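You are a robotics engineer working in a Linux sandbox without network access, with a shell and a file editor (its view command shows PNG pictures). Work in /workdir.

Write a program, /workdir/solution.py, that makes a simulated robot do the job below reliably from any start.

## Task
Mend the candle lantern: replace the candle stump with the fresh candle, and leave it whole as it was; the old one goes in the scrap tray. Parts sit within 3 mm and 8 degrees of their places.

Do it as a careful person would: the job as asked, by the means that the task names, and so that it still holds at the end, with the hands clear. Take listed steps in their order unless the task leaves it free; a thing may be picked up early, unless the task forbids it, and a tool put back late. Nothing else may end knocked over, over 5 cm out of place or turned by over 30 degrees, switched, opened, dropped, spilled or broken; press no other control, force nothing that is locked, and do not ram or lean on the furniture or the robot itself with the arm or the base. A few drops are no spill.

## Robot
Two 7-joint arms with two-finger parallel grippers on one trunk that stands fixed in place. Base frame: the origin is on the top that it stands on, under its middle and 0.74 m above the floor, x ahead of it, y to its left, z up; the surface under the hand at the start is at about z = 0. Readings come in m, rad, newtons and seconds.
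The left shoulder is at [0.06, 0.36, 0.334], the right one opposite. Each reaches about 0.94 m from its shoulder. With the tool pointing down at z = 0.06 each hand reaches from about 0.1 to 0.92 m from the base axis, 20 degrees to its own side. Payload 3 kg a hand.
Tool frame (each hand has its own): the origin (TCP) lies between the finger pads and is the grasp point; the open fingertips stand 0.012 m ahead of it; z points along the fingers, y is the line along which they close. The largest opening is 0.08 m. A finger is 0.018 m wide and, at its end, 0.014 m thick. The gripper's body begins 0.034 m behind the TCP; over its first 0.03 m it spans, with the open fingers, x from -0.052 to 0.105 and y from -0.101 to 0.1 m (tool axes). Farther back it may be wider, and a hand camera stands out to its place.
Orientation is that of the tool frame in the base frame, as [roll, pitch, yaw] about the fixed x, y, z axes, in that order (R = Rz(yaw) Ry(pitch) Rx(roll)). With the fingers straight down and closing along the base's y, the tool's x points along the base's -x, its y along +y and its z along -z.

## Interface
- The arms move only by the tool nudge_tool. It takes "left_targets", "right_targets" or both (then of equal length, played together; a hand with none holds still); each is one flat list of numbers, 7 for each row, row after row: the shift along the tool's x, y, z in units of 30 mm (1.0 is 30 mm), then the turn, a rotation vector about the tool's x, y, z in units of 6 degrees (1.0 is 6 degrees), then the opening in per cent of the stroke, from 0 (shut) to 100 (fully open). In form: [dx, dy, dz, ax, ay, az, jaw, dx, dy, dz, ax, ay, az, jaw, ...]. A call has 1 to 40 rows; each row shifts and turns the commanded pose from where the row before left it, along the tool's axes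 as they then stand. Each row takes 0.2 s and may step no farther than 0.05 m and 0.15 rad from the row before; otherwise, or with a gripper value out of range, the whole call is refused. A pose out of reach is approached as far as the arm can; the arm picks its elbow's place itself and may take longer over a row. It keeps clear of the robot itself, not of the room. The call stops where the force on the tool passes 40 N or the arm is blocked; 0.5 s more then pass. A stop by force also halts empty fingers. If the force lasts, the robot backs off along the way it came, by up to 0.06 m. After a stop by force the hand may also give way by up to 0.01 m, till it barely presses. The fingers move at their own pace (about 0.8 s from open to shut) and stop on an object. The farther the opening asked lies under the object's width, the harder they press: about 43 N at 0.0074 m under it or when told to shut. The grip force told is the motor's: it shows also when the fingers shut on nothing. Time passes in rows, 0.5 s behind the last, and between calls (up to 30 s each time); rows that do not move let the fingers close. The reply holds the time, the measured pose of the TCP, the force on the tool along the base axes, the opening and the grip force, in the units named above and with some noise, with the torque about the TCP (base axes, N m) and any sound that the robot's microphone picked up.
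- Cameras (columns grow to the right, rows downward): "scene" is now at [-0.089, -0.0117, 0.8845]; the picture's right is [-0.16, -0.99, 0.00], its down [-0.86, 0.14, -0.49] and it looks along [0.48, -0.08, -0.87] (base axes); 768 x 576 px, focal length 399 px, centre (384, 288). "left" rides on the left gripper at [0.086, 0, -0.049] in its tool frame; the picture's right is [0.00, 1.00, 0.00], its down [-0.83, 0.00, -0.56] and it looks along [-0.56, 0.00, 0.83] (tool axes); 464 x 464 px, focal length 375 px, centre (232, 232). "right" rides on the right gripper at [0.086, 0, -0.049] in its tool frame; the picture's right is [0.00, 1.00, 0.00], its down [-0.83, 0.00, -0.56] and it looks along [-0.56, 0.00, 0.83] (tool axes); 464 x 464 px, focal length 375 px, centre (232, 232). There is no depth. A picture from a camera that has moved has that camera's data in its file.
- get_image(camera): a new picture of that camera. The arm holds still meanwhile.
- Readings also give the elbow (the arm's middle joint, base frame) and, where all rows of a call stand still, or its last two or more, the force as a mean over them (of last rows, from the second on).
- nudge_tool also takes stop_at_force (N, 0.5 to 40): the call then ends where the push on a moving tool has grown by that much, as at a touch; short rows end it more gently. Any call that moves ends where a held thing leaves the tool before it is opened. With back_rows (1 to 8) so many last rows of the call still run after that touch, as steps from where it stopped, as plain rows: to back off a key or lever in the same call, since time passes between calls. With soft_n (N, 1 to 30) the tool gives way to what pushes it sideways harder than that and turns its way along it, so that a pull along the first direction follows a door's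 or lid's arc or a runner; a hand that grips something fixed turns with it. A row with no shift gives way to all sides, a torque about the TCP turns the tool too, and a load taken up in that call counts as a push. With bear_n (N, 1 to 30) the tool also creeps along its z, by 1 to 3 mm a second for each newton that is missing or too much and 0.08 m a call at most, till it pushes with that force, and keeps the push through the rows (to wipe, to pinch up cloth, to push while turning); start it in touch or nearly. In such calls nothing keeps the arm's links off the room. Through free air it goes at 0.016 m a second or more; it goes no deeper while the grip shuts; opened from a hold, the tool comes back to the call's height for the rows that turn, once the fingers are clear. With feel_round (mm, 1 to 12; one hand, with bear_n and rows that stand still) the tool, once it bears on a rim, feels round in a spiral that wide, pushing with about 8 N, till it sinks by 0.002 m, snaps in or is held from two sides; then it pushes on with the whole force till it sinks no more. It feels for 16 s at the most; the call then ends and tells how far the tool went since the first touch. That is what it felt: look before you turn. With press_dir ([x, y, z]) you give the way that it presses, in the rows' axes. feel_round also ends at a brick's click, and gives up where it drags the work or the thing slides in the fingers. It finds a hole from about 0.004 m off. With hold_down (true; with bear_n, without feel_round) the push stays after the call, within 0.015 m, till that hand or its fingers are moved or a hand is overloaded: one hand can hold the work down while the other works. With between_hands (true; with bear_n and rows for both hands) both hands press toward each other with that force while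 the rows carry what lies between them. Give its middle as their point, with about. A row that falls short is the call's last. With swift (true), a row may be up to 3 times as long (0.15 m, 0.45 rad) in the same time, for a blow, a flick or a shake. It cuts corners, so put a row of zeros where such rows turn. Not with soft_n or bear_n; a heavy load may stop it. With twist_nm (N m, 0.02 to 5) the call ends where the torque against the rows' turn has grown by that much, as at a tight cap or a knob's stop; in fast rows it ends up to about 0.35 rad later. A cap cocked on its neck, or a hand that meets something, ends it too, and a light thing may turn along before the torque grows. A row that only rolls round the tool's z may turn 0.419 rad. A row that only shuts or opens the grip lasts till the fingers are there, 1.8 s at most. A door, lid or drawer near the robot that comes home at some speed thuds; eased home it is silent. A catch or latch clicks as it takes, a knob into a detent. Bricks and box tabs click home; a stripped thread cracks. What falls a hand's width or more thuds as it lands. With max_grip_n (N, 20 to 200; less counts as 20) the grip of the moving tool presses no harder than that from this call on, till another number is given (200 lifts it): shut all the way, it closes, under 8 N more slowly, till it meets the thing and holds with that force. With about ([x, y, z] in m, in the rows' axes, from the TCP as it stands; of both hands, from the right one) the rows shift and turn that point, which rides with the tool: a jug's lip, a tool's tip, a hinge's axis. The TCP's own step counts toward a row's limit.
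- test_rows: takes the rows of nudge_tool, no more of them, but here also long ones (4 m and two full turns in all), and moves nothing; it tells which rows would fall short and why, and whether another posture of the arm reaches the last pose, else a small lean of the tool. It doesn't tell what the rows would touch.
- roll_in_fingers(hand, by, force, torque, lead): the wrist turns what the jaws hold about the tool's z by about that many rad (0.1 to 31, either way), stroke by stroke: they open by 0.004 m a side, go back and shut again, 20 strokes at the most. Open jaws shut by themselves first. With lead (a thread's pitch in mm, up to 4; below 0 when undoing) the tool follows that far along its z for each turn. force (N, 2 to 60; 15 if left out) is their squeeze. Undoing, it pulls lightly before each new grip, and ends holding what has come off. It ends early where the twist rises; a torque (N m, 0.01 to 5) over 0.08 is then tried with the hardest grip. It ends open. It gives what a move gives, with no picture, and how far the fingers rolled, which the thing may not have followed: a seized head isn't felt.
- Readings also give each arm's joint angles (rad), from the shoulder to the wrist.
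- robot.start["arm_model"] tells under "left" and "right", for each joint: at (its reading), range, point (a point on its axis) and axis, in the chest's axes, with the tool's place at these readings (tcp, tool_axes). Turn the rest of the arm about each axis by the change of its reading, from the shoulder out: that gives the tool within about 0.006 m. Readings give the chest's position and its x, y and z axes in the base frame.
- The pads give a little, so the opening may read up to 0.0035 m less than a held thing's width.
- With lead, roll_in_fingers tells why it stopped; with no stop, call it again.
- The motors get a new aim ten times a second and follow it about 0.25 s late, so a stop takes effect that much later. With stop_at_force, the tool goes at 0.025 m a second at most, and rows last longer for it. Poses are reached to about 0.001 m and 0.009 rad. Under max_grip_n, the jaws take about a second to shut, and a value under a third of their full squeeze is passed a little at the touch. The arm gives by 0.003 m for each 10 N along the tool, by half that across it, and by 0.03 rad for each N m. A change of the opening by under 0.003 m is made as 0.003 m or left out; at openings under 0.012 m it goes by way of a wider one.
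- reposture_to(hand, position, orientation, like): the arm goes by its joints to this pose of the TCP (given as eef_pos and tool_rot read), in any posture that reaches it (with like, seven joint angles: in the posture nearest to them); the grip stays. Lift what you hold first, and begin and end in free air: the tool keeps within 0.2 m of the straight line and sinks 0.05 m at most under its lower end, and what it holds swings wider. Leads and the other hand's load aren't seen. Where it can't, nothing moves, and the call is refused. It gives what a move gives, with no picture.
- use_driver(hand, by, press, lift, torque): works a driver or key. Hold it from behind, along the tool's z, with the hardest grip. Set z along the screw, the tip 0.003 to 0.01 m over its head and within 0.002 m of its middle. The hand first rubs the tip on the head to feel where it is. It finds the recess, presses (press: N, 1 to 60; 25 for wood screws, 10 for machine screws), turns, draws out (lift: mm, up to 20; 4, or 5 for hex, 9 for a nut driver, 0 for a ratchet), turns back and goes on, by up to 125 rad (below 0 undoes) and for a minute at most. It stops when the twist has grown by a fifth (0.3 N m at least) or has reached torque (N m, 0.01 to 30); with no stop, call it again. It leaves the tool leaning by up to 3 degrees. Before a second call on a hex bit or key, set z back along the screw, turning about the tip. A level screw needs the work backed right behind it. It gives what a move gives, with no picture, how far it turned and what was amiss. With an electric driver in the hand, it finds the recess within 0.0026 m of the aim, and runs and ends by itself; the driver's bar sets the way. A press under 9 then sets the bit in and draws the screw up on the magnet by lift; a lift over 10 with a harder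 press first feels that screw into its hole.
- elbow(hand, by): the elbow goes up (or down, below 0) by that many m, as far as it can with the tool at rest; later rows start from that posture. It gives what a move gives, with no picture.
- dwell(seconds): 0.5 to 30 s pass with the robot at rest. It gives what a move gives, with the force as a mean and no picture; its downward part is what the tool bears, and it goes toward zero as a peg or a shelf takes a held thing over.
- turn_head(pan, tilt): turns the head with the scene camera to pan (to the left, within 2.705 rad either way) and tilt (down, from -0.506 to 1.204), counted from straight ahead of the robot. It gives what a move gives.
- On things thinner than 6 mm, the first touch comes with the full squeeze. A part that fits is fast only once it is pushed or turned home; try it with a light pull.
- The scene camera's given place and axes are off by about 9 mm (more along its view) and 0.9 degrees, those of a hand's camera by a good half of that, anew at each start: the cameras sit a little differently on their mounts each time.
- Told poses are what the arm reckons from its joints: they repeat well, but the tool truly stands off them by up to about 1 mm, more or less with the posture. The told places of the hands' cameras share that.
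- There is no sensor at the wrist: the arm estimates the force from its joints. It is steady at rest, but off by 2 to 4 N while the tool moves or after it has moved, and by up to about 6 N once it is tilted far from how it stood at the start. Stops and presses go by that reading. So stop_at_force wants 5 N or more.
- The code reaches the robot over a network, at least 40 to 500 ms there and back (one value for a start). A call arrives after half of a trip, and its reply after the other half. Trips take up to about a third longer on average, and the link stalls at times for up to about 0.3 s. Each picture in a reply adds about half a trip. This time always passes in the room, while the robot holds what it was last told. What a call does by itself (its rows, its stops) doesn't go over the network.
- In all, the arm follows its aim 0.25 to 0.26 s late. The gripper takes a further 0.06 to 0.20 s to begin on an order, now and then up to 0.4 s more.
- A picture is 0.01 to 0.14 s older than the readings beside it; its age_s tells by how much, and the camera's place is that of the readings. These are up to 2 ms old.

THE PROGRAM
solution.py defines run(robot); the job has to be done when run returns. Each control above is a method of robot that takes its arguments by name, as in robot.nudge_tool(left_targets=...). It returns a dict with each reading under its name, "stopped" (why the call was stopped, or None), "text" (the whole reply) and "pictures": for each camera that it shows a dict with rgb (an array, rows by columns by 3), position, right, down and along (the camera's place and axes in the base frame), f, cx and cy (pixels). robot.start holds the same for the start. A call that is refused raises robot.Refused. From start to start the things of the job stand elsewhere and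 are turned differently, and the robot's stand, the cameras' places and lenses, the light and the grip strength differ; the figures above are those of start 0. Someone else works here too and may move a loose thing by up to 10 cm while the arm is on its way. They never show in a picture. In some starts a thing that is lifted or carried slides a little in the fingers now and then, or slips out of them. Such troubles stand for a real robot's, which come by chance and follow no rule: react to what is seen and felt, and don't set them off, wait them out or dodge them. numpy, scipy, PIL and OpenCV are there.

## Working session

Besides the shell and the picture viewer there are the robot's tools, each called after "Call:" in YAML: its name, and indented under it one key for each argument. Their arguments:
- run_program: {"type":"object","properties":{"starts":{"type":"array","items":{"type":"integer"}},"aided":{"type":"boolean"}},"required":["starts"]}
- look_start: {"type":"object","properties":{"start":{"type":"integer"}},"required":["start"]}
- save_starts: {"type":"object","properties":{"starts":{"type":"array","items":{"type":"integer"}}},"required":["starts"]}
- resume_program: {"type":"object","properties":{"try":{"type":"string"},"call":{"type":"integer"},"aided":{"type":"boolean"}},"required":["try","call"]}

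Start 0 reads:
time: 0.0
left_eef_pos: [0.5325, 0.1619, 0.4267]
left_tool_rot: [-3.142, 0.001, 3.14]
left_ft_force: [0.0, 0.0, 0.0]
left_ft_torque: [0.0, 0.0, 0.0]
left_finger_gap: 0.08
left_grip_force: 0.0
left_joint angles: [0.295, -0.157, 0.094, 2.004, 0.014, 1.293, 0.382]
left_elbow: [0.0882, 0.3429, 0.6591]
right_eef_pos: [0.5142, -0.2162, 0.4072]
right_tool_rot: [3.142, 0.0, -3.142]
right_ft_force: [0.0, 0.0, 0.0]
right_ft_torque: [0.0, 0.0, 0.0]
right_finger_gap: 0.08
right_grip_force: 0.1
right_joint angles: [0.187, -0.262, 0.11, 2.161, 0.03, 1.243, 0.283]
right_elbow: [0.056, -0.3519, 0.6599]
chest position: [0.0, 0.0001, 0.3339]
chest axes: [[1.0, 0.0, 0.0], [0.0, 1.0, 0.0], [0.0, 0.0, 1.0]]
head pan, tilt: [-0.164, 1.061]
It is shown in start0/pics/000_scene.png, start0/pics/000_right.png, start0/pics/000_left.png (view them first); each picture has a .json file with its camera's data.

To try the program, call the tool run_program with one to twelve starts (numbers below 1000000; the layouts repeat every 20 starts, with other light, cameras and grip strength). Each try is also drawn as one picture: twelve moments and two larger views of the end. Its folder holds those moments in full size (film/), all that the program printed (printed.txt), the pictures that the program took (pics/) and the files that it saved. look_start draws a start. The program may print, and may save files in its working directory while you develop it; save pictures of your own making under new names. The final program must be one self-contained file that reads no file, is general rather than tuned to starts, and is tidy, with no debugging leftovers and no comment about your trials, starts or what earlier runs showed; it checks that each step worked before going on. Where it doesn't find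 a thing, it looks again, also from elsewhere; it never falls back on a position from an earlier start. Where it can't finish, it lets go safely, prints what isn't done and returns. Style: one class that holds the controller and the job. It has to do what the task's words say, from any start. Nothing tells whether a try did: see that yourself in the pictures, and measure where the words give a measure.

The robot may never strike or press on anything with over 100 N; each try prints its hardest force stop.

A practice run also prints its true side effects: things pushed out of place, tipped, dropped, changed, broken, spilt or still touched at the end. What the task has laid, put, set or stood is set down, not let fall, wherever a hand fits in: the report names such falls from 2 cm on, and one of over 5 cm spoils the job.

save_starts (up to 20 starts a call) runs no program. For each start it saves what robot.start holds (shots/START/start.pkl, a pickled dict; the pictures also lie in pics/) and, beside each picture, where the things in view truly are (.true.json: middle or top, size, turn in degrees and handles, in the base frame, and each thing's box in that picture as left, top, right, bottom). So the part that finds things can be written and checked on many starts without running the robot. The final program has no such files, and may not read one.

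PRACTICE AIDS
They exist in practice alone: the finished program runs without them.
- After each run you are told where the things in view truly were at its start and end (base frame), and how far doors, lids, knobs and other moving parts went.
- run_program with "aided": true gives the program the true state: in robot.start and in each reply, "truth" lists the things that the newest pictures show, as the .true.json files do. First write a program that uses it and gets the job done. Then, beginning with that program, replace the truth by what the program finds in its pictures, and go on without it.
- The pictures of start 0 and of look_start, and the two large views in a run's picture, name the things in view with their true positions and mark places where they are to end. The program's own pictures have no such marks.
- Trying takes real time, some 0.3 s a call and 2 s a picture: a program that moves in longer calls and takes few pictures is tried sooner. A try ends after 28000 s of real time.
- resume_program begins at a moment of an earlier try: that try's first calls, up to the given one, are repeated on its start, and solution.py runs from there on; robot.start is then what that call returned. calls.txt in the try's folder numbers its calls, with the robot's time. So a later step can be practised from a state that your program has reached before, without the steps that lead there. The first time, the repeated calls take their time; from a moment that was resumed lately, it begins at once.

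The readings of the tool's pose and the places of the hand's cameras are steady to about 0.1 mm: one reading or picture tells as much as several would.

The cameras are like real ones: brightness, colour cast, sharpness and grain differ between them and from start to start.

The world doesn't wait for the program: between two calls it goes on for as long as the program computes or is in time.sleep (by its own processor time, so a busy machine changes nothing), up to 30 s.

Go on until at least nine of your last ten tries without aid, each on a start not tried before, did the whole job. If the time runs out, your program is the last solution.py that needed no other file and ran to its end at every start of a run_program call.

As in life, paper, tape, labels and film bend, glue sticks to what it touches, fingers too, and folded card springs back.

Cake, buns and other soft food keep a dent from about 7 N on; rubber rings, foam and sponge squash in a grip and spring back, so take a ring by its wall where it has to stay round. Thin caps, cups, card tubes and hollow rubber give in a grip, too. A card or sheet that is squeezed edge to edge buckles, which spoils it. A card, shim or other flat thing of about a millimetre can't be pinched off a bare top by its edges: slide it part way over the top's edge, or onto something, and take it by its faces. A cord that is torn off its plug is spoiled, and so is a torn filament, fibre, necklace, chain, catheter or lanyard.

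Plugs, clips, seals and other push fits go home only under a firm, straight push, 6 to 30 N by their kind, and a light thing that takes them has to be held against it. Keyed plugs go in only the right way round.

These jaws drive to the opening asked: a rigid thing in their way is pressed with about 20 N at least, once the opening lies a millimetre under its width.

```bash
cd /workdir; ls -laR . | head -50; cat start0/pics/*.json; nproc; python3 -c "import cv2, scipy, numpy; print(cv2.__version__, scipy.__version__, numpy.__version__)"
```

```text
.:
total 16
drwxr-xr-x  4 agent agent 4096 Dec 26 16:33 .
drwxr-xr-x 22 root  root  4096 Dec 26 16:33 ..
drwxr-xr-x  2 agent agent 4096 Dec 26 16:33 pics
drwxr-xr-x  3 agent agent 4096 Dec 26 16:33 start0

./pics:
total 8
drwxr-xr-x 2 agent agent 4096 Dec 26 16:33 .
drwxr-xr-x 4 agent agent 4096 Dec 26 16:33 ..

./start0:
total 12
drwxr-xr-x 3 agent agent 4096 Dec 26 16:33 .
drwxr-xr-x 4 agent agent 4096 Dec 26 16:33 ..
drwxr-xr-x 2 agent agent 4096 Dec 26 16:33 pics

./start0/pics:
total 1248
drwxr-xr-x 2 agent agent   4096 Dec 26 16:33 .
drwxr-xr-x 3 agent agent   4096 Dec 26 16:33 ..
-rw-r--r-- 1 agent agent    195 Jan  1  1970 000_left.json
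-rw-r--r-- 1 agent agent 337294 Jan  1  1970 000_left.png
-rw-r--r-- 1 agent agent    197 Jan  1  1970 000_right.json
-rw-r--r-- 1 agent agent 254129 Jan  1  1970 000_right.png
-rw-r--r-- 1 agent agent    200 Jan  1  1970 000_scene.json
-rw-r--r-- 1 agent agent 655436 Jan  1  1970 000_scene.png
{"position": [0.4468, 0.1628, 0.4752], "right": [0.0014, 1.0, 0.0024], "down": [0.8258, -0.0025, 0.5641], "along": [0.5641, 0.0011, -0.8258], "f": 375.4, "cx": 232.0, "cy": 232.0, "age_s": 0.034}{"position": [0.4288, -0.2157, 0.4566], "right": [-0.0011, 1.0, 0.0018], "down": [0.8269, -0.0001, 0.5624], "along": [0.5624, 0.0021, -0.8269], "f": 375.4, "cx": 232.0, "cy": 232.0, "age_s": 0.022}{"position": [-0.089, -0.0117, 0.8845], "right": [-0.1629, -0.9866, 0.0], "down": [-0.8613, 0.1422, -0.4878], "along": [0.4813, -0.0795, -0.8729], "f": 399.0, "cx": 384.0, "cy": 288.0, "age_s": 0.018}2
4.12.0 1.16.1 2.3.5
```

View /workdir/start0/pics/000_scene.png

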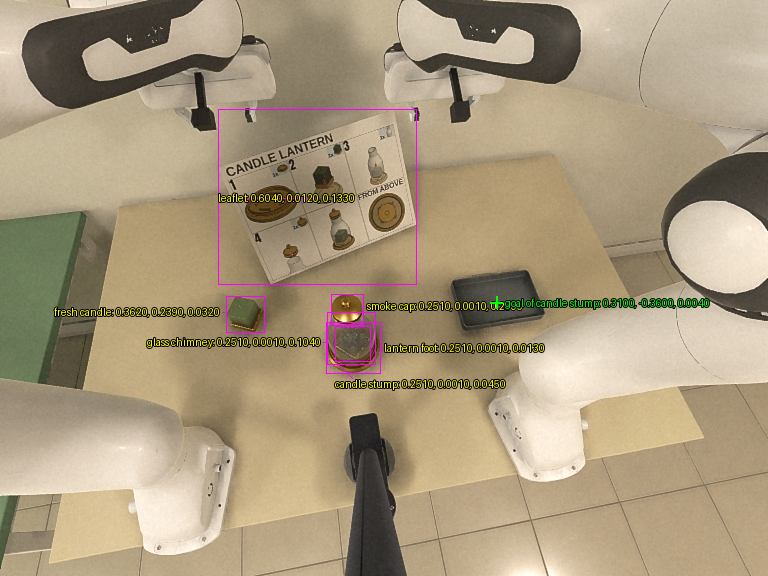

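View /workdir/start0/pics/000_right.png

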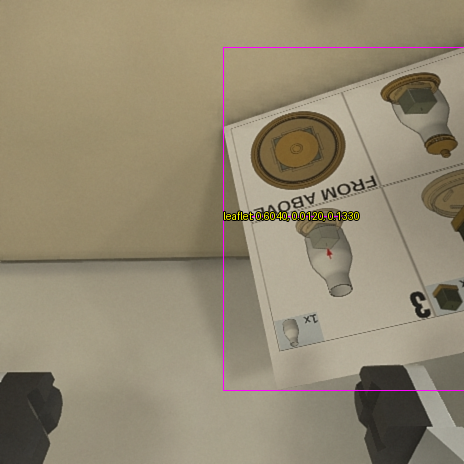

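View /workdir/start0/pics/000_left.png

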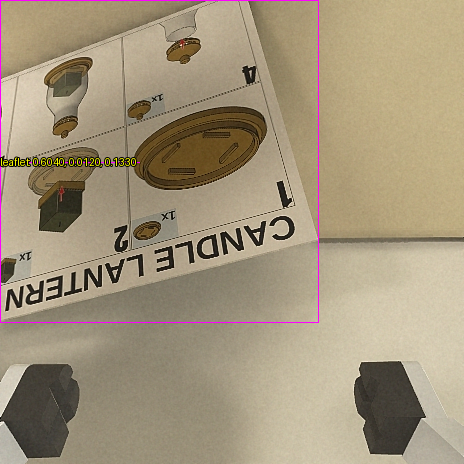

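Call:
save_starts:
  starts: [0,1,2,3,4,5,6,7,8,9,10,11,12,13,14,15,16,17,18,19]

```text
shots/0: start.pkl, pics/000_scene.true.json, pics/000_right.true.json, pics/000_left.true.json
shots/1: start.pkl, pics/000_scene.true.json, pics/000_right.true.json, pics/000_left.true.json
shots/2: start.pkl, pics/000_scene.true.json, pics/000_right.true.json, pics/000_left.true.json
shots/3: start.pkl, pics/000_scene.true.json, pics/000_right.true.json, pics/000_left.true.json
shots/4: start.pkl, pics/000_scene.true.json, pics/000_right.true.json, pics/000_left.true.json
shots/5: start.pkl, pics/000_scene.true.json, pics/000_right.true.json, pics/000_left.true.json
shots/6: start.pkl, pics/000_scene.true.json, pics/000_right.true.json, pics/000_left.true.json
shots/7: start.pkl, pics/000_scene.true.json, pics/000_right.true.json, pics/000_left.true.json
shots/8: start.pkl, pics/000_scene.true.json, pics/000_right.true.json, pics/000_left.true.json
shots/9: start.pkl, pics/000_scene.true.json, pics/000_right.true.json, pics/000_left.true.json
shots/10: start.pkl, pics/000_scene.true.json, pics/000_right.true.json, pics/000_left.true.json
shots/11: start.pkl, pics/000_scene.true.json, pics/000_right.true.json, pics/000_left.true.json
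shots/12: start.pkl, pics/000_scene.true.json, pics/000_right.true.json, pics/000_left.true.json
shots/13: start.pkl, pics/000_scene.true.json, pics/000_right.true.json, pics/000_left.true.json
shots/14: start.pkl, pics/000_scene.true.json, pics/000_right.true.json, pics/000_left.true.json
shots/15: start.pkl, pics/000_scene.true.json, pics/000_right.true.json, pics/000_left.true.json
shots/16: start.pkl, pics/000_scene.true.json, pics/000_right.true.json, pics/000_left.true.json
shots/17: start.pkl, pics/000_scene.true.json, pics/000_right.true.json, pics/000_left.true.json
shots/18: start.pkl, pics/000_scene.true.json, pics/000_right.true.json, pics/000_left.true.json
shots/19: start.pkl, pics/000_scene.true.json, pics/000_right.true.json, pics/000_left.true.json
```

```bash
cd /workdir; ls shots/0 shots/0/pics; cat shots/0/pics/000_scene.true.json; python3 -c "
import pickle
s=pickle.load(open('shots/0/start.pkl','rb'))
for k,v in s.items():
    if k!='pictures': print(k, v)
for k,v in s['pictures'].items(): print(k, {a:b for a,b in v.items() if a!='rgb'})
"
```

```text
shots/0:
pics
start.pkl

shots/0/pics:
000_left.json
000_left.png
000_left.true.json
000_right.json
000_right.png
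000_right.true.json
000_scene.json
000_scene.png
000_scene.true.json
{"time_s": 0.0, "things": [{"name": "lantern foot", "centre": [0.251, 0.001, 0.013], "size": [0.124, 0.124, 0.025], "yaw": -43.0, "tilt": 0, "foot_top_z": [0.0, 0.025], "box": [326, 322, 380, 373]}, {"name": "fresh candle", "centre": [0.362, 0.239, 0.032], "size": [0.058, 0.058, 0.064], "yaw": 156.0, "tilt": 0, "foot_top_z": [0.0, 0.064], "box": [226, 296, 264, 332]}, {"name": "glass chimney", "centre": [0.251, 0.001, 0.104], "size": [0.104, 0.104, 0.175], "yaw": -43.0, "tilt": 0, "foot_top_z": [0.016, 0.191], "box": [327, 312, 375, 364]}, {"name": "smoke cap", "centre": [0.251, 0.001, 0.209], "size": [0.058, 0.058, 0.052], "yaw": -43.0, "tilt": 0, "foot_top_z": [0.183, 0.235], "box": [331, 294, 363, 325]}, {"name": "candle stump", "centre": [0.251, 0.001, 0.045], "size": [0.058, 0.058, 0.058], "yaw": -43.0, "tilt": 0, "foot_top_z": [0.016, 0.074], "box": [335, 326, 370, 361]}, {"name": "scrap tray", "top": [0.31, -0.36, 0.004], "size": [0.194, 0.124], "yaw": -90.0}, {"name": "leaflet", "centre": [0.604, 0.012, 0.133], "size": [0.42, 0.193, 0.265], "yaw": -72.0, "tilt": 0, "foot_top_z": [0.0, 0.265], "box": [218, 109, 416, 284]}]}stopped None
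text time: 0.0
left_eef_pos: [0.5325, 0.1619, 0.4267]
left_tool_rot: [-3.142, 0.001, 3.14]
left_ft_force: [0.0, 0.0, 0.0]
left_ft_torque: [0.0, 0.0, 0.0]
left_finger_gap: 0.08
left_grip_force: 0.0
left_joint angles: [0.295, -0.157, 0.094, 2.004, 0.014, 1.293, 0.382]
left_elbow: [0.0882, 0.3429, 0.6591]
right_eef_pos: [0.5142, -0.2162, 0.4072]
right_tool_rot: [3.142, 0.0, -3.142]
right_ft_force: [0.0, 0.0, 0.0]
right_ft_torque: [0.0, 0.0, 0.0]
right_finger_gap: 0.08
right_grip_force: 0.1
right_joint angles: [0.187, -0.262, 0.11, 2.161, 0.03, 1.243, 0.283]
right_elbow: [0.056, -0.3519, 0.6599]
chest position: [0.0, 0.0001, 0.3339]
chest axes: [[1.0, 0.0, 0.0], [0.0, 1.0, 0.0], [0.0, 0.0, 1.0]]
head pan, tilt: [-0.164, 1.061]
time 0.0
left_eef_pos [0.5325, 0.1619, 0.4267]
left_tool_rot [-3.142, 0.001, 3.14]
left_ft_force [0.0, 0.0, 0.0]
left_ft_torque [0.0, 0.0, 0.0]
left_finger_gap 0.08
left_grip_force 0.0
left_joint angles [0.295, -0.157, 0.094, 2.004, 0.014, 1.293, 0.382]
left_elbow [0.0882, 0.3429, 0.6591]
right_eef_pos [0.5142, -0.2162, 0.4072]
right_tool_rot [3.142, 0.0, -3.142]
right_ft_force [0.0, 0.0, 0.0]
right_ft_torque [0.0, 0.0, 0.0]
right_finger_gap 0.08
right_grip_force 0.1
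right_joint angles [0.187, -0.262, 0.11, 2.161, 0.03, 1.243, 0.283]
right_elbow [0.056, -0.3519, 0.6599]
chest position [0.0, 0.0001, 0.3339]
chest axes [[1.0, 0.0, 0.0], [0.0, 1.0, 0.0], [0.0, 0.0, 1.0]]
head pan, tilt [-0.164, 1.061]
arm_model {'left': {'at': [0.29583, -0.15725, 0.09425, 2.00381, 0.01414, 1.29277, 0.38275], 'range': [[-2.86234, 2.86234], [-1.72788, 1.72788], [-2.86234, 2.86234], [0.10472, 3.03687], [-2.86234, 2.86234], [-0.57596, 3.12414], [-3.64774, 2.07694]], 'point': [[0.06, 0.36, 0.0], [0.06, 0.36, 0.0], [0.0127, 0.3744, 0.3121], [0.088, 0.3434, 0.325], [0.4508, 0.1951, 0.2995], [0.4508, 0.1951, 0.2995], [0.5326, 0.1621, 0.1927]], 'axis': [[0.0, 0.0, -1.0], [0.2915, 0.9566, 0.0], [0.1498, -0.0457, -0.9877], [0.3791, 0.9252, 0.0147], [-0.8917, 0.361, 0.273], [0.3756, 0.9268, 0.0012], [-0.0019, -0.0005, 1.0]], 'slides': [False, False, False, False, False, False, False], 'tcp': [0.5327, 0.1621, 0.0927], 'tool_axes': [[-1.0, 0.0023, -0.0019], [0.0023, 1.0, 0.0005], [0.0019, 0.0005, -1.0]]}, 'right': {'at': [0.1864, -0.2618, 0.10943, 2.16054, 0.02967, 1.2418, 0.28222], 'range': [[-2.86234, 2.86234], [-1.72788, 1.72788], [-2.86234, 2.86234], [0.10472, 3.03687], [-2.86234, 2.86234], [-0.57596, 3.12414], [-3.64774, 2.07694]], 'point': [[0.06, -0.36, 0.0], [0.06, -0.36, 0.0], [-0.0204, -0.3752, 0.3053], [0.0558, -0.3516, 0.3265], [0.4297, -0.2406, 0.2803], [0.4297, -0.2406, 0.2803], [0.5142, -0.2161, 0.1733]], 'axis': [[0.0, 0.0, 1.0], [-0.1853, 0.9827, 0.0], [-0.2544, -0.048, 0.9659], [-0.2878, 0.9573, -0.0283], [0.9088, 0.2637, -0.3234], [-0.2787, 0.9604, -0.0001], [-0.0003, -0.0002, -1.0]], 'slides': [False, False, False, False, False, False, False], 'tcp': [0.5141, -0.2161, 0.0733], 'tool_axes': [[-1.0, -0.0002, 0.0003], [-0.0002, 1.0, -0.0002], [-0.0003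, -0.0002, -1.0]]}}
scene {'position': array([-0.089 , -0.0117,  0.8845]), 'right': array([-0.1629, -0.9866,  0.    ]), 'down': array([-0.8613,  0.1422, -0.4878]), 'along': array([ 0.4813, -0.0795, -0.8729]), 'f': 399.0, 'cx': 384.0, 'cy': 288.0, 'age_s': 0.018}
right {'position': array([ 0.4288, -0.2157,  0.4566]), 'right': array([-0.0011,  1.    ,  0.0018]), 'down': array([ 8.269e-01, -1.000e-04,  5.624e-01]), 'along': array([ 0.5624,  0.0021, -0.8269]), 'f': 375.4, 'cx': 232.0, 'cy': 232.0, 'age_s': 0.022}
left {'position': array([0.4468, 0.1628, 0.4752]), 'right': array([0.0014, 1.    , 0.0024]), 'down': array([ 0.8258, -0.0025,  0.5641]), 'along': array([ 0.5641,  0.0011, -0.8258]), 'f': 375.4, 'cx': 232.0, 'cy': 232.0, 'age_s': 0.034}
```

```bash
cd /workdir; python3 -c "
import json,pickle
for i in range(20):
    t=json.load(open(f'shots/{i}/pics/000_scene.true.json'))
    s=pickle.load(open(f'shots/{i}/start.pkl','rb'))
    print(i, s['left_eef_pos'], s['right_eef_pos'], s['head pan, tilt'], s['chest position'], s['pictures']['scene']['position'], s['pictures']['scene']['f'],s['pictures']['left']['f'])
    for x in t['things']:
        print('   ', x['name'], x.get('centre',x.get('top')), x['size'], x['yaw'], x.get('foot_top_z'))
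"
python3 -c "
from PIL import Image
ims=[Image.open(f'/workdir/shots/{i}/pics/000_scene.png') for i in range(20)]
for k in range(2):
    W=Image.new('RGB',(512*4,384*3))
    for j in range(10):
        W.paste(ims[k*10+j].resize((512,384)),((j%4)*512,(j//4)*384))
    W.save(f'/tmp/m{k}.png')
"
```

```text
0 [0.5325, 0.1619, 0.4267] [0.5142, -0.2162, 0.4072] [-0.164, 1.061] [0.0, 0.0001, 0.3339] [-0.089  -0.0117  0.8845] 399.0 375.4
    lantern foot [0.251, 0.001, 0.013] [0.124, 0.124, 0.025] -43.0 [0.0, 0.025]
    fresh candle [0.362, 0.239, 0.032] [0.058, 0.058, 0.064] 156.0 [0.0, 0.064]
    glass chimney [0.251, 0.001, 0.104] [0.104, 0.104, 0.175] -43.0 [0.016, 0.191]
    smoke cap [0.251, 0.001, 0.209] [0.058, 0.058, 0.052] -43.0 [0.183, 0.235]
    candle stump [0.251, 0.001, 0.045] [0.058, 0.058, 0.058] -43.0 [0.016, 0.074]
    scrap tray [0.31, -0.36, 0.004] [0.194, 0.124] -90.0 None
    leaflet [0.604, 0.012, 0.133] [0.42, 0.193, 0.265] -72.0 [0.0, 0.265]
1 [0.5909, 0.2397, 0.3805] [0.4533, -0.2621, 0.3747] [-0.311, 1.148] [0.0001, 0.0, 0.3339] [-0.0982 -0.0199  0.8785] 325.0 375.4
    lantern foot [0.349, -0.02, 0.013] [0.124, 0.124, 0.025] -151.0 [0.0, 0.025]
    fresh candle [0.194, 0.221, 0.032] [0.058, 0.058, 0.064] -85.0 [0.0, 0.064]
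    glass chimney [0.349, -0.02, 0.104] [0.104, 0.104, 0.175] -151.0 [0.016, 0.191]
    smoke cap [0.349, -0.02, 0.209] [0.058, 0.058, 0.052] -151.0 [0.183, 0.235]
    candle stump [0.349, -0.02, 0.045] [0.058, 0.058, 0.058] -151.0 [0.016, 0.074]
    scrap tray [0.26, -0.31, 0.004] [0.194, 0.124] -90.0 None
    leaflet [0.583, -0.128, 0.133] [0.42, 0.193, 0.265] -84.0 [0.0, 0.265]
    scrap tray [0.26, -0.31, 0.013] [0.2, 0.13, 0.026] -90.0 [0.0, 0.026]
2 [0.4592, 0.2908, 0.4115] [0.5914, -0.1045, 0.4278] [-0.024, 1.087] [-0.0, -0.0001, 0.334] [-0.0902 -0.0017  0.8826] 307.5 375.4
    lantern foot [0.394, 0.107, 0.013] [0.124, 0.124, 0.025] -97.0 [0.0, 0.025]
    fresh candle [0.22, 0.229, 0.032] [0.058, 0.058, 0.064] 24.0 [0.0, 0.064]
    glass chimney [0.394, 0.107, 0.104] [0.104, 0.104, 0.175] -97.0 [0.016, 0.191]
    smoke cap [0.394, 0.107, 0.209] [0.058, 0.058, 0.052] -97.0 [0.183, 0.235]
    candle stump [0.394, 0.107, 0.045] [0.058, 0.058, 0.058] -97.0 [0.016, 0.074]
    scrap tray [0.31, -0.21, 0.004] [0.194, 0.124] -90.0 None
    leaflet [0.615, 0.141, 0.133] [0.42, 0.193, 0.265] -89.0 [0.0, 0.265]
3 [0.4711, 0.3559, 0.4123] [0.4091, -0.0359, 0.46] [-0.04, 1.061] [-0.0001, 0.0001, 0.3341] [-0.0881 -0.0029  0.8845] 348.4 375.4
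    lantern foot [0.211, 0.102, 0.013] [0.124, 0.124, 0.025] -108.0 [0.0, 0.025]
    fresh candle [0.34, 0.306, 0.032] [0.058, 0.058, 0.064] -11.0 [0.0, 0.064]
    glass chimney [0.211, 0.102, 0.104] [0.104, 0.104, 0.175] -108.0 [0.016, 0.191]
    smoke cap [0.211, 0.102, 0.209] [0.058, 0.058, 0.052] -108.0 [0.183, 0.235]
    candle stump [0.211, 0.102, 0.045] [0.058, 0.058, 0.058] -108.0 [0.016, 0.074]
    scrap tray [0.26, -0.26, 0.004] [0.194, 0.124] -90.0 None
    leaflet [0.57, 0.099, 0.133] [0.42, 0.193, 0.265] -93.0 [0.0, 0.265]
4 [0.4851, -0.0137, 0.3737] [0.3657, -0.3748, 0.4118] [-0.26, 1.035] [-0.0003, 0.0002, 0.3338] [-0.0886 -0.019   0.8863] 293.7 375.4
    lantern foot [0.37, -0.111, 0.013] [0.124, 0.124, 0.025] -42.0 [0.0, 0.025]
    fresh candle [0.337, 0.09, 0.032] [0.058, 0.058, 0.064] 134.0 [0.0, 0.064]
    glass chimney [0.37, -0.111, 0.104] [0.104, 0.104, 0.175] -42.0 [0.016, 0.191]
    smoke cap [0.37, -0.111, 0.209] [0.058, 0.058, 0.052] -42.0 [0.183, 0.235]
    candle stump [0.37, -0.111, 0.045] [0.058, 0.058, 0.058] -42.0 [0.016, 0.074]
    scrap tray [0.31, -0.41, 0.004] [0.194, 0.124] -90.0 None
    leaflet [0.617, 0.0, 0.133] [0.42, 0.193, 0.265] -100.0 [0.0, 0.265]
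    scrap tray [0.31, -0.41, 0.013] [0.2, 0.13, 0.026] -90.0 [0.0, 0.026]
5 [0.5652, 0.315, 0.4629] [0.55, -0.156, 0.4602] [-0.012, 1.127] [-0.0, -0.0, 0.3341] [-9.330e-02 -8.000e-04  8.799e-01] 339.0 375.4
    lantern foot [0.288, 0.037, 0.013] [0.124, 0.124, 0.025] -98.0 [0.0, 0.025]
    fresh candle [0.268, 0.263, 0.032] [0.058, 0.058, 0.064] -138.0 [0.0, 0.064]
    glass chimney [0.288, 0.037, 0.104] [0.104, 0.104, 0.175] -98.0 [0.016, 0.191]
    smoke cap [0.288, 0.037, 0.209] [0.058, 0.058, 0.052] -98.0 [0.183, 0.235]
    candle stump [0.288, 0.037, 0.045] [0.058, 0.058, 0.058] -98.0 [0.016, 0.074]
    scrap tray [0.26, -0.26, 0.004] [0.194, 0.124] -90.0 None
    leaflet [0.575, -0.046, 0.133] [0.42, 0.193, 0.265] -93.0 [0.0, 0.265]
6 [0.6452, 0.2304, 0.4403] [0.5056, -0.1686, 0.4193] [-0.002, 1.044] [-0.0001, -0.0002, 0.3338] [-8.660e-02 -1.000e-04  8.858e-01] 339.7 375.4
    lantern foot [0.277, 0.003, 0.013] [0.124, 0.124, 0.025] -50.0 [0.0, 0.025]
    fresh candle [0.253, 0.222, 0.032] [0.058, 0.058, 0.064] 171.0 [0.0, 0.064]
    glass chimney [0.277, 0.003, 0.104] [0.104, 0.104, 0.175] -50.0 [0.016, 0.191]
    smoke cap [0.277, 0.003, 0.209] [0.058, 0.058, 0.052] -50.0 [0.183, 0.235]
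    candle stump [0.277, 0.003, 0.045] [0.058, 0.058, 0.058] -50.0 [0.016, 0.074]
    scrap tray [0.26, -0.26, 0.004] [0.194, 0.124] -90.0 None
    leaflet [0.544, 0.077, 0.133] [0.42, 0.193, 0.265] -100.0 [0.0, 0.265]
7 [0.5657, 0.172, 0.4166] [0.6268, -0.278, 0.4495] [-0.042, 1.077] [0.0001, -0.0, 0.3341] [-0.0893 -0.003   0.8833] 299.9 375.4
    lantern foot [0.322, -0.012, 0.013] [0.124, 0.124, 0.025] -102.0 [0.0, 0.025]
    fresh candle [0.345, 0.255, 0.032] [0.058, 0.058, 0.064] -117.0 [0.0, 0.064]
    glass chimney [0.322, -0.012, 0.104] [0.104, 0.104, 0.175] -102.0 [0.016, 0.191]
    smoke cap [0.322, -0.012, 0.209] [0.058, 0.058, 0.052] -102.0 [0.183, 0.235]
    candle stump [0.322, -0.012, 0.045] [0.058, 0.058, 0.058] -102.0 [0.016, 0.074]
    scrap tray [0.31, -0.31, 0.004] [0.194, 0.124] -90.0 None
    leaflet [0.564, 0.026, 0.133] [0.42, 0.193, 0.265] -89.0 [0.0, 0.265]
8 [0.323, 0.4716, 0.4758] [0.5292, -0.0004, 0.3906] [0.136, 1.079] [-0.0, -0.0, 0.3341] [-0.0899  0.0095  0.8833] 351.2 375.4
    lantern foot [0.362, 0.271, 0.013] [0.124, 0.124, 0.025] -97.0 [0.0, 0.025]
    fresh candle [0.248, 0.109, 0.032] [0.058, 0.058, 0.064] 177.0 [0.0, 0.064]
    glass chimney [0.362, 0.271, 0.104] [0.104, 0.104, 0.175] -97.0 [0.016, 0.191]
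    smoke cap [0.362, 0.271, 0.209] [0.058, 0.058, 0.052] -97.0 [0.183, 0.235]
    candle stump [0.362, 0.271, 0.045] [0.058, 0.058, 0.058] -97.0 [0.016, 0.074]
    scrap tray [0.31, -0.21, 0.004] [0.194, 0.124] -90.0 None
    leaflet [0.596, 0.158, 0.133] [0.42, 0.193, 0.265] -96.0 [0.0, 0.265]
9 [0.5595, 0.1916, 0.3724] [0.593, -0.3112, 0.3935] [-0.22, 1.08] [-0.0001, -0.0002, 0.334] [-0.0913 -0.0154  0.8831] 354.1 375.4
    lantern foot [0.355, 0.017, 0.013] [0.124, 0.124, 0.025] -13.0 [0.0, 0.025]
    fresh candle [0.367, 0.185, 0.032] [0.058, 0.058, 0.064] 137.0 [0.0, 0.064]
    glass chimney [0.355, 0.017, 0.104] [0.104, 0.104, 0.175] -13.0 [0.016, 0.191]
    smoke cap [0.355, 0.017, 0.209] [0.058, 0.058, 0.052] -13.0 [0.183, 0.235]
    candle stump [0.355, 0.017, 0.045] [0.058, 0.058, 0.058] -13.0 [0.016, 0.074]
    scrap tray [0.31, -0.31, 0.004] [0.194, 0.124] -90.0 None
    leaflet [0.579, -0.059, 0.133] [0.42, 0.193, 0.265] -81.0 [0.0, 0.265]
10 [0.4831, -0.0407, 0.4298] [0.3773, -0.4783, 0.4319] [-0.391, 1.145] [-0.0, -0.0001, 0.3339] [-0.0996 -0.025   0.8787] 378.5 375.4
    lantern foot [0.176, -0.106, 0.013] [0.124, 0.124, 0.025] -114.0 [0.0, 0.025]
    fresh candle [0.316, 0.174, 0.032] [0.058, 0.058, 0.064] -78.0 [0.0, 0.064]
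    glass chimney [0.176, -0.106, 0.104] [0.104, 0.104, 0.175] -114.0 [0.016, 0.191]
    smoke cap [0.176, -0.106, 0.209] [0.058, 0.058, 0.052] -114.0 [0.183, 0.235]
    candle stump [0.176, -0.106, 0.045] [0.058, 0.058, 0.058] -114.0 [0.016, 0.074]
    leaflet [0.524, -0.14, 0.133] [0.42, 0.193, 0.265] -109.0 [0.0, 0.265]
    scrap tray [0.26, -0.41, 0.013] [0.2, 0.13, 0.026] -90.0 [0.0, 0.026]
11 [0.4701, 0.2331, 0.4606] [0.5452, -0.2026, 0.4435] [-0.469, 0.949] [0.0, 0.0, 0.3339] [-0.0886 -0.0363  0.8929] 310.7 375.4
    lantern foot [0.429, 0.055, 0.013] [0.124, 0.124, 0.025] -19.0 [0.0, 0.025]
    fresh candle [0.299, 0.194, 0.032] [0.058, 0.058, 0.064] 138.0 [0.0, 0.064]
    glass chimney [0.429, 0.055, 0.104] [0.104, 0.104, 0.175] -19.0 [0.016, 0.191]
    smoke cap [0.429, 0.055, 0.209] [0.058, 0.058, 0.052] -19.0 [0.183, 0.235]
    candle stump [0.429, 0.055, 0.045] [0.058, 0.058, 0.058] -19.0 [0.016, 0.074]
    scrap tray [0.31, -0.31, 0.004] [0.194, 0.124] -90.0 None
    leaflet [0.625, -0.063, 0.133] [0.42, 0.193, 0.265] -91.0 [0.0, 0.265]
12 [0.6562, 0.2362, 0.4599] [0.4792, -0.2821, 0.4701] [0.082, 1.107] [0.0, -0.0, 0.334] [-0.0919  0.0056  0.8812] 366.5 375.4
    lantern foot [0.353, -0.066, 0.013] [0.124, 0.124, 0.025] -98.0 [0.0, 0.025]
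    fresh candle [0.38, 0.349, 0.032] [0.058, 0.058, 0.064] 177.0 [0.0, 0.064]
    glass chimney [0.353, -0.066, 0.104] [0.104, 0.104, 0.175] -98.0 [0.016, 0.191]
    smoke cap [0.353, -0.066, 0.209] [0.058, 0.058, 0.052] -98.0 [0.183, 0.235]
    candle stump [0.353, -0.066, 0.045] [0.058, 0.058, 0.058] -98.0 [0.016, 0.074]
    scrap tray [0.31, -0.31, 0.004] [0.194, 0.124] -90.0 None
13 [0.5434, 0.1503, 0.4418] [0.5558, -0.3176, 0.4579] [-0.265, 1.169] [0.0001, 0.0, 0.3338] [-0.099  -0.0166  0.8772] 349.9 375.4
    lantern foot [0.308, -0.04, 0.013] [0.124, 0.124, 0.025] -93.0 [0.0, 0.025]
    fresh candle [0.186, 0.185, 0.032] [0.058, 0.058, 0.064] -143.0 [0.0, 0.064]
    glass chimney [0.308, -0.04, 0.104] [0.104, 0.104, 0.175] -93.0 [0.016, 0.191]
    smoke cap [0.308, -0.04, 0.209] [0.058, 0.058, 0.052] -93.0 [0.183, 0.235]
    candle stump [0.308, -0.04, 0.045] [0.058, 0.058, 0.058] -93.0 [0.016, 0.074]
    scrap tray [0.31, -0.36, 0.004] [0.194, 0.124] -90.0 None
    leaflet [0.525, 0.082, 0.133] [0.42, 0.193, 0.265] -92.0 [0.0, 0.265]
14 [0.6422, 0.2658, 0.4653] [0.6342, -0.2296, 0.4596] [0.024, 1.18] [-0.0001, -0.0001, 0.3338] [-0.0978  0.0016  0.8764] 366.6 375.4
    lantern foot [0.164, -0.001, 0.013] [0.124, 0.124, 0.025] -84.0 [0.0, 0.025]
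    fresh candle [0.364, 0.265, 0.032] [0.058, 0.058, 0.064] -97.0 [0.0, 0.064]
    glass chimney [0.164, -0.001, 0.104] [0.104, 0.104, 0.175] -84.0 [0.016, 0.191]
    smoke cap [0.164, -0.001, 0.209] [0.058, 0.058, 0.052] -84.0 [0.183, 0.235]
    candle stump [0.164, -0.001, 0.045] [0.058, 0.058, 0.058] -84.0 [0.016, 0.074]
    scrap tray [0.31, -0.31, 0.004] [0.194, 0.124] -90.0 None
15 [0.4849, -0.0205, 0.3746] [0.3949, -0.576, 0.4647] [-0.232, 1.164] [0.0002, -0.0, 0.3339] [-0.098  -0.0147  0.8776] 382.5 375.4
    lantern foot [0.31, -0.167, 0.013] [0.124, 0.124, 0.025] -25.0 [0.0, 0.025]
    fresh candle [0.109, 0.17, 0.032] [0.058, 0.058, 0.064] 75.0 [0.0, 0.064]
    glass chimney [0.31, -0.167, 0.104] [0.104, 0.104, 0.175] -25.0 [0.016, 0.191]
    smoke cap [0.31, -0.167, 0.209] [0.058, 0.058, 0.052] -25.0 [0.183, 0.235]
    candle stump [0.31, -0.167, 0.045] [0.058, 0.058, 0.058] -25.0 [0.016, 0.074]
    leaflet [0.565, -0.234, 0.133] [0.42, 0.193, 0.265] -83.0 [0.0, 0.265]
16 [0.5294, 0.4359, 0.4613] [0.4843, -0.0209, 0.38] [0.037, 1.121] [0.0, -0.0002, 0.3339] [-0.0928  0.0024  0.8803] 308.9 375.4
    lantern foot [0.253, 0.132, 0.013] [0.124, 0.124, 0.025] -114.0 [0.0, 0.025]
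    fresh candle [0.332, 0.28, 0.032] [0.058, 0.058, 0.064] 78.0 [0.0, 0.064]
    glass chimney [0.253, 0.132, 0.104] [0.104, 0.104, 0.175] -114.0 [0.016, 0.191]
    smoke cap [0.253, 0.132, 0.209] [0.058, 0.058, 0.052] -114.0 [0.183, 0.235]
    candle stump [0.253, 0.132, 0.045] [0.058, 0.058, 0.058] -114.0 [0.016, 0.074]
    scrap tray [0.31, -0.26, 0.004] [0.194, 0.124] -90.0 None
    leaflet [0.613, 0.162, 0.133] [0.42, 0.193, 0.265] -81.0 [0.0, 0.265]
17 [0.451, 0.3048, 0.3917] [0.5411, -0.1652, 0.4592] [0.077, 1.051] [-0.0002, 0.0, 0.334] [-0.0875  0.0056  0.8852] 379.3 375.4
    lantern foot [0.326, 0.063, 0.013] [0.124, 0.124, 0.025] -32.0 [0.0, 0.025]
    fresh candle [0.45, 0.389, 0.032] [0.058, 0.058, 0.064] -110.0 [0.0, 0.064]
    glass chimney [0.326, 0.063, 0.104] [0.104, 0.104, 0.175] -32.0 [0.016, 0.191]
    smoke cap [0.326, 0.063, 0.209] [0.058, 0.058, 0.052] -32.0 [0.183, 0.235]
    candle stump [0.326, 0.063, 0.045] [0.058, 0.058, 0.058] -32.0 [0.016, 0.074]
    scrap tray [0.31, -0.26, 0.004] [0.194, 0.124] -90.0 None
    leaflet [0.575, -0.07, 0.133] [0.42, 0.193, 0.265] -103.0 [0.0, 0.265]
18 [0.384, 0.4076, 0.4072] [0.4815, 0.058, 0.4486] [0.218, 1.129] [0.0, -0.0, 0.3341] [-0.0951  0.0144  0.8797] 393.2 375.4
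    lantern foot [0.223, 0.27, 0.013] [0.124, 0.124, 0.025] -109.0 [0.0, 0.025]
    fresh candle [0.273, 0.013, 0.032] [0.058, 0.058, 0.064] 144.0 [0.0, 0.064]
    glass chimney [0.223, 0.27, 0.104] [0.104, 0.104, 0.175] -109.0 [0.016, 0.191]
    smoke cap [0.223, 0.27, 0.209] [0.058, 0.058, 0.052] -109.0 [0.183, 0.235]
    candle stump [0.223, 0.27, 0.045] [0.058, 0.058, 0.058] -109.0 [0.016, 0.074]
    scrap tray [0.31, -0.21, 0.004] [0.194, 0.124] -90.0 None
    leaflet [0.602, 0.075, 0.133] [0.42, 0.193, 0.265] -71.0 [0.0, 0.265]
19 [0.5414, 0.4413, 0.4174] [0.6213, -0.1341, 0.4059] [0.012, 1.105] [-0.0001, -0.0, 0.3338] [-9.150e-02  8.000e-04  8.814e-01] 318.2 375.4
    lantern foot [0.309, 0.109, 0.013] [0.124, 0.124, 0.025] -42.0 [0.0, 0.025]
    fresh candle [0.336, 0.259, 0.032] [0.058, 0.058, 0.064] -58.0 [0.0, 0.064]
    glass chimney [0.309, 0.109, 0.104] [0.104, 0.104, 0.175] -42.0 [0.016, 0.191]
    smoke cap [0.309, 0.109, 0.209] [0.058, 0.058, 0.052] -42.0 [0.183, 0.235]
    candle stump [0.309, 0.109, 0.045] [0.058, 0.058, 0.058] -42.0 [0.016, 0.074]
    scrap tray [0.26, -0.26, 0.004] [0.194, 0.124] -90.0 None
    leaflet [0.58, 0.061, 0.133] [0.42, 0.193, 0.265] -95.0 [0.0, 0.265]
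```

View /tmp/m0.png

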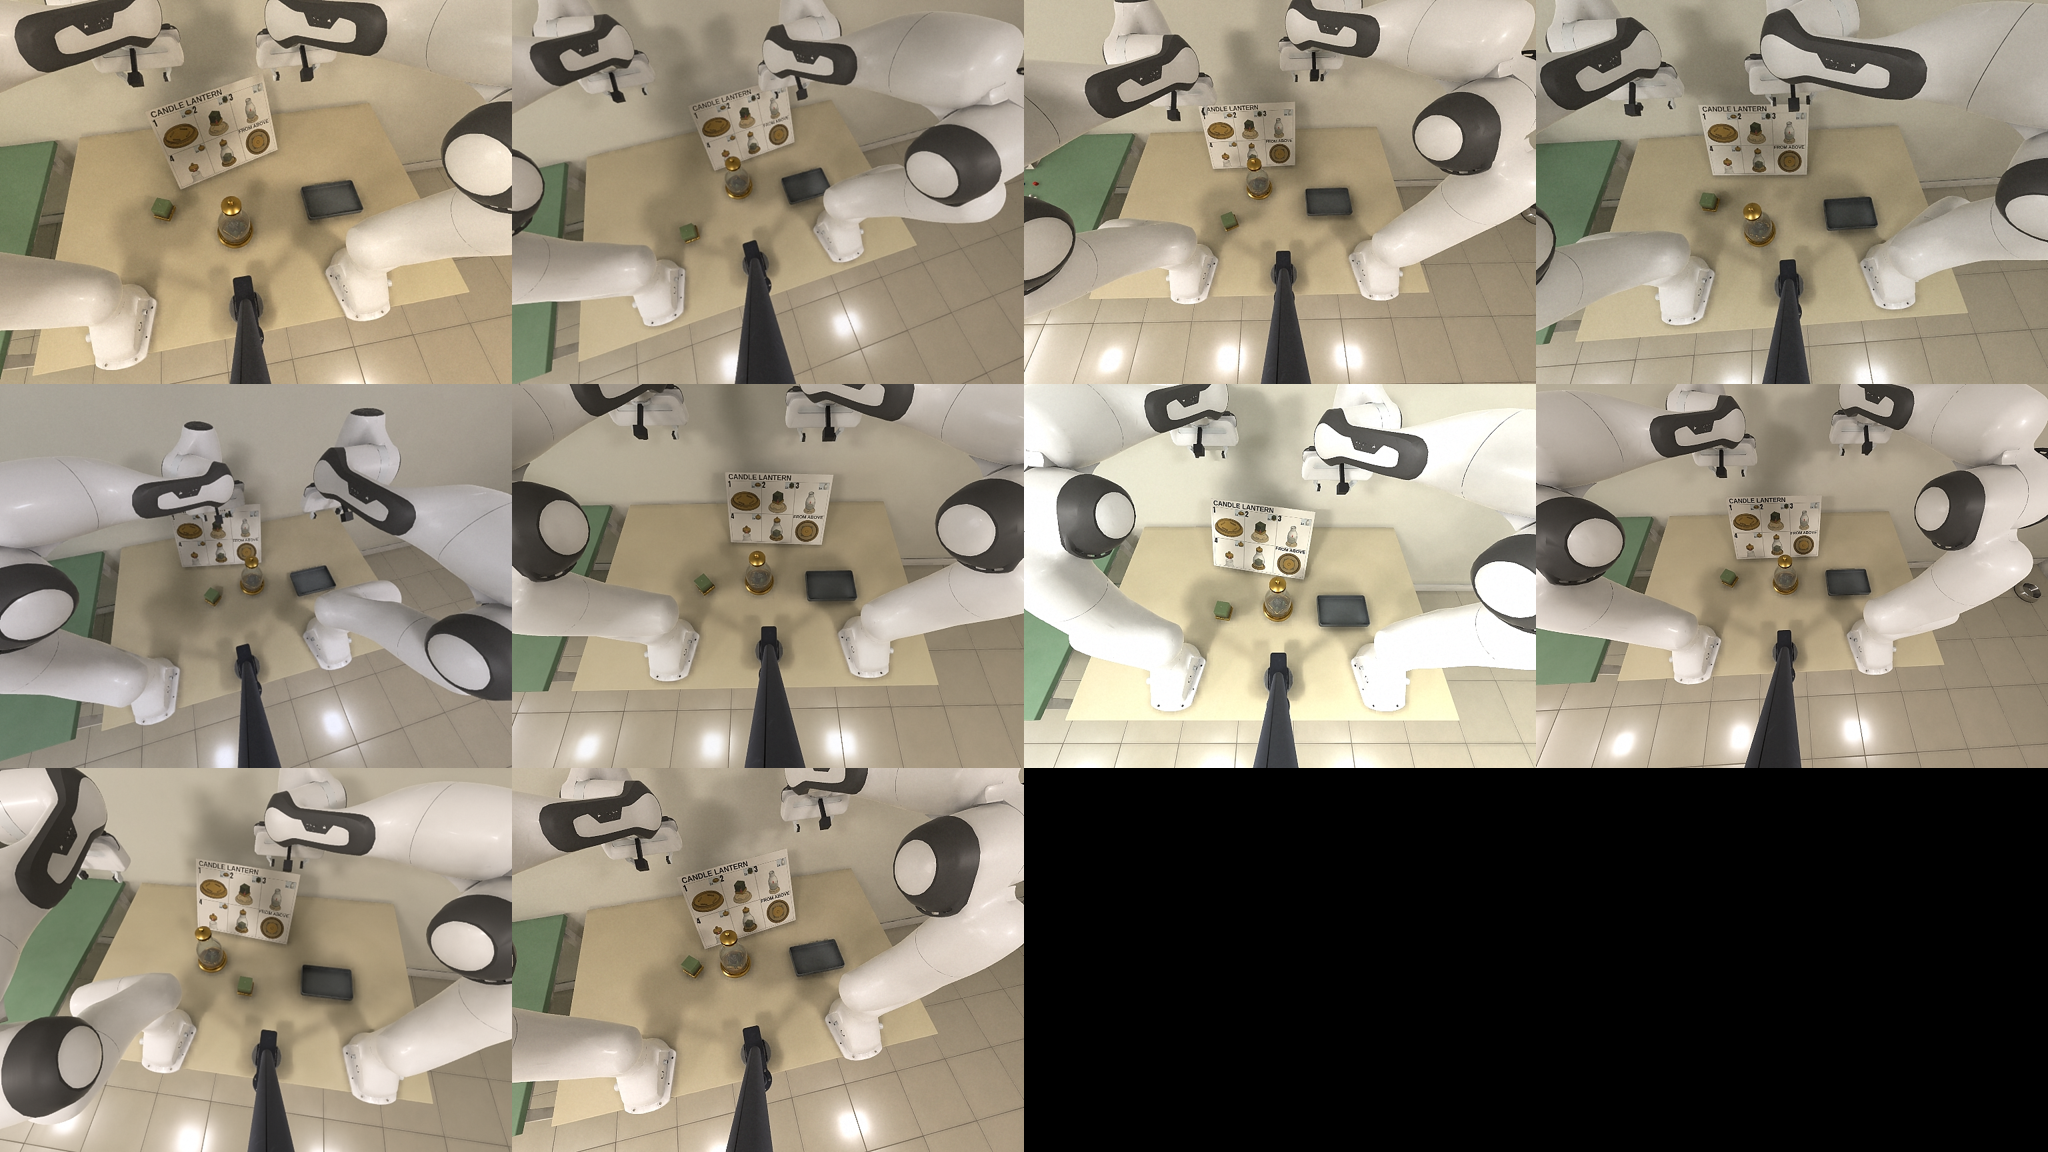

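View /tmp/m1.png

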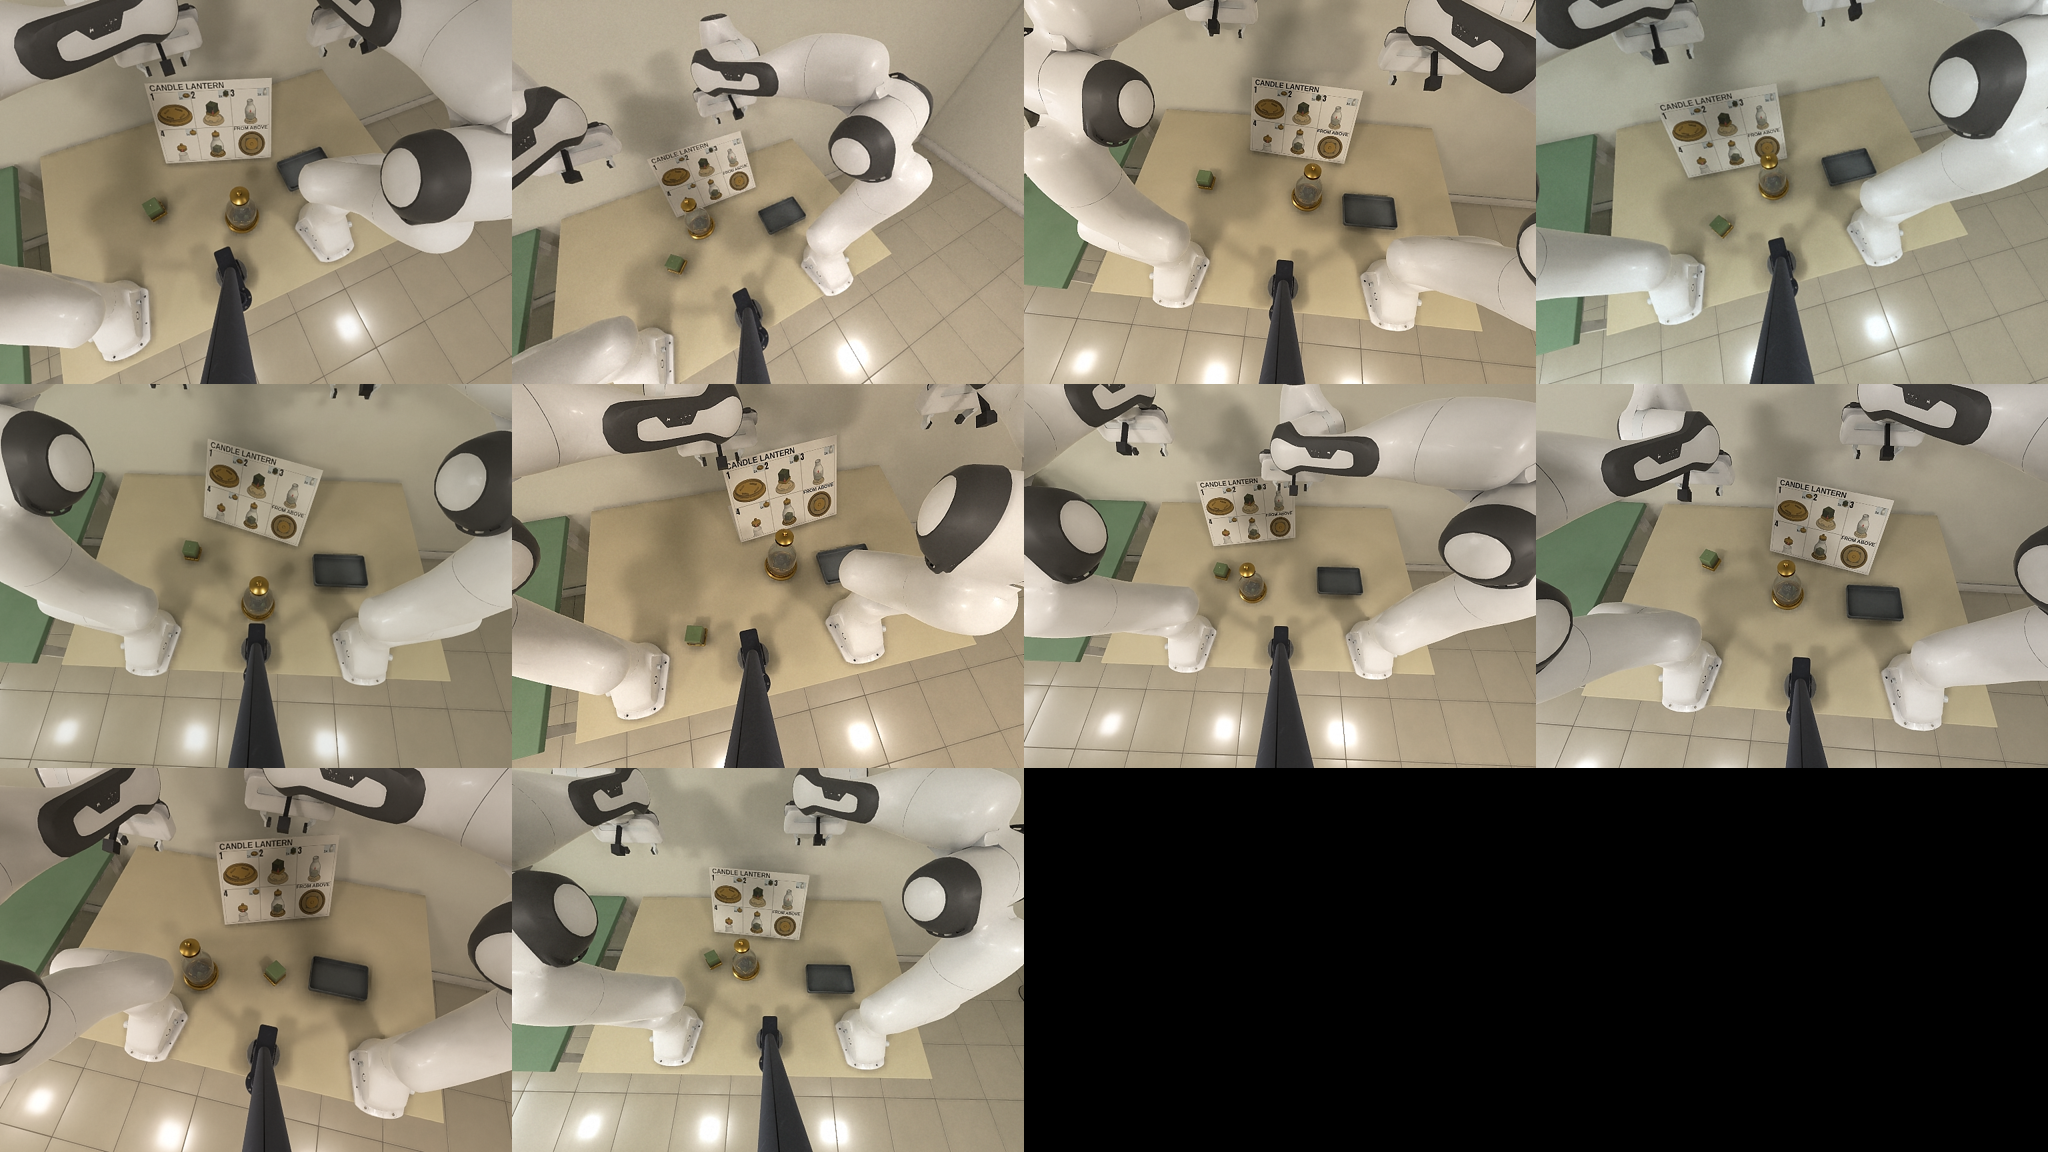

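```bash
cd /workdir; python3 -c "
from PIL import Image
import json
W=Image.new('RGB',(1600,1200))
for j,i in enumerate([0,6,10,15,17,18]):
    im=Image.open(f'shots/{i}/pics/000_scene.png')
    t={x['name']:x for x in json.load(open(f'shots/{i}/pics/000_scene.true.json'))['things']}
    b=t['glass chimney']['box']; cx=(b[0]+b[2])//2; cy=(b[1]+b[3])//2
    W.paste(im.crop((cx-50,cy-50,cx+50,cy+50)).resize((400,400),Image.LANCZOS),((j%2)*800,(j//2)*400))
    b=t['fresh candle']['box']; cx=(b[0]+b[2])//2; cy=(b[1]+b[3])//2
    W.paste(im.crop((cx-33,cy-33,cx+33,cy+33)).resize((400,400),Image.LANCZOS),((j%2)*800+400,(j//2)*400))
W.save('/tmp/z.png')
W=Image.new('RGB',(1856,928))
for j,(i,c) in enumerate([(0,'left'),(0,'right'),(4,'left'),(10,'left'),(3,'right'),(16,'right'),(18,'right'),(15,'left')]):
    W.paste(Image.open(f'shots/{i}/pics/000_{c}.png').rotate(180),((j%4)*464,(j//4)*464))
W.save('/tmp/z2.png')
"
```

```text
(no output)
```

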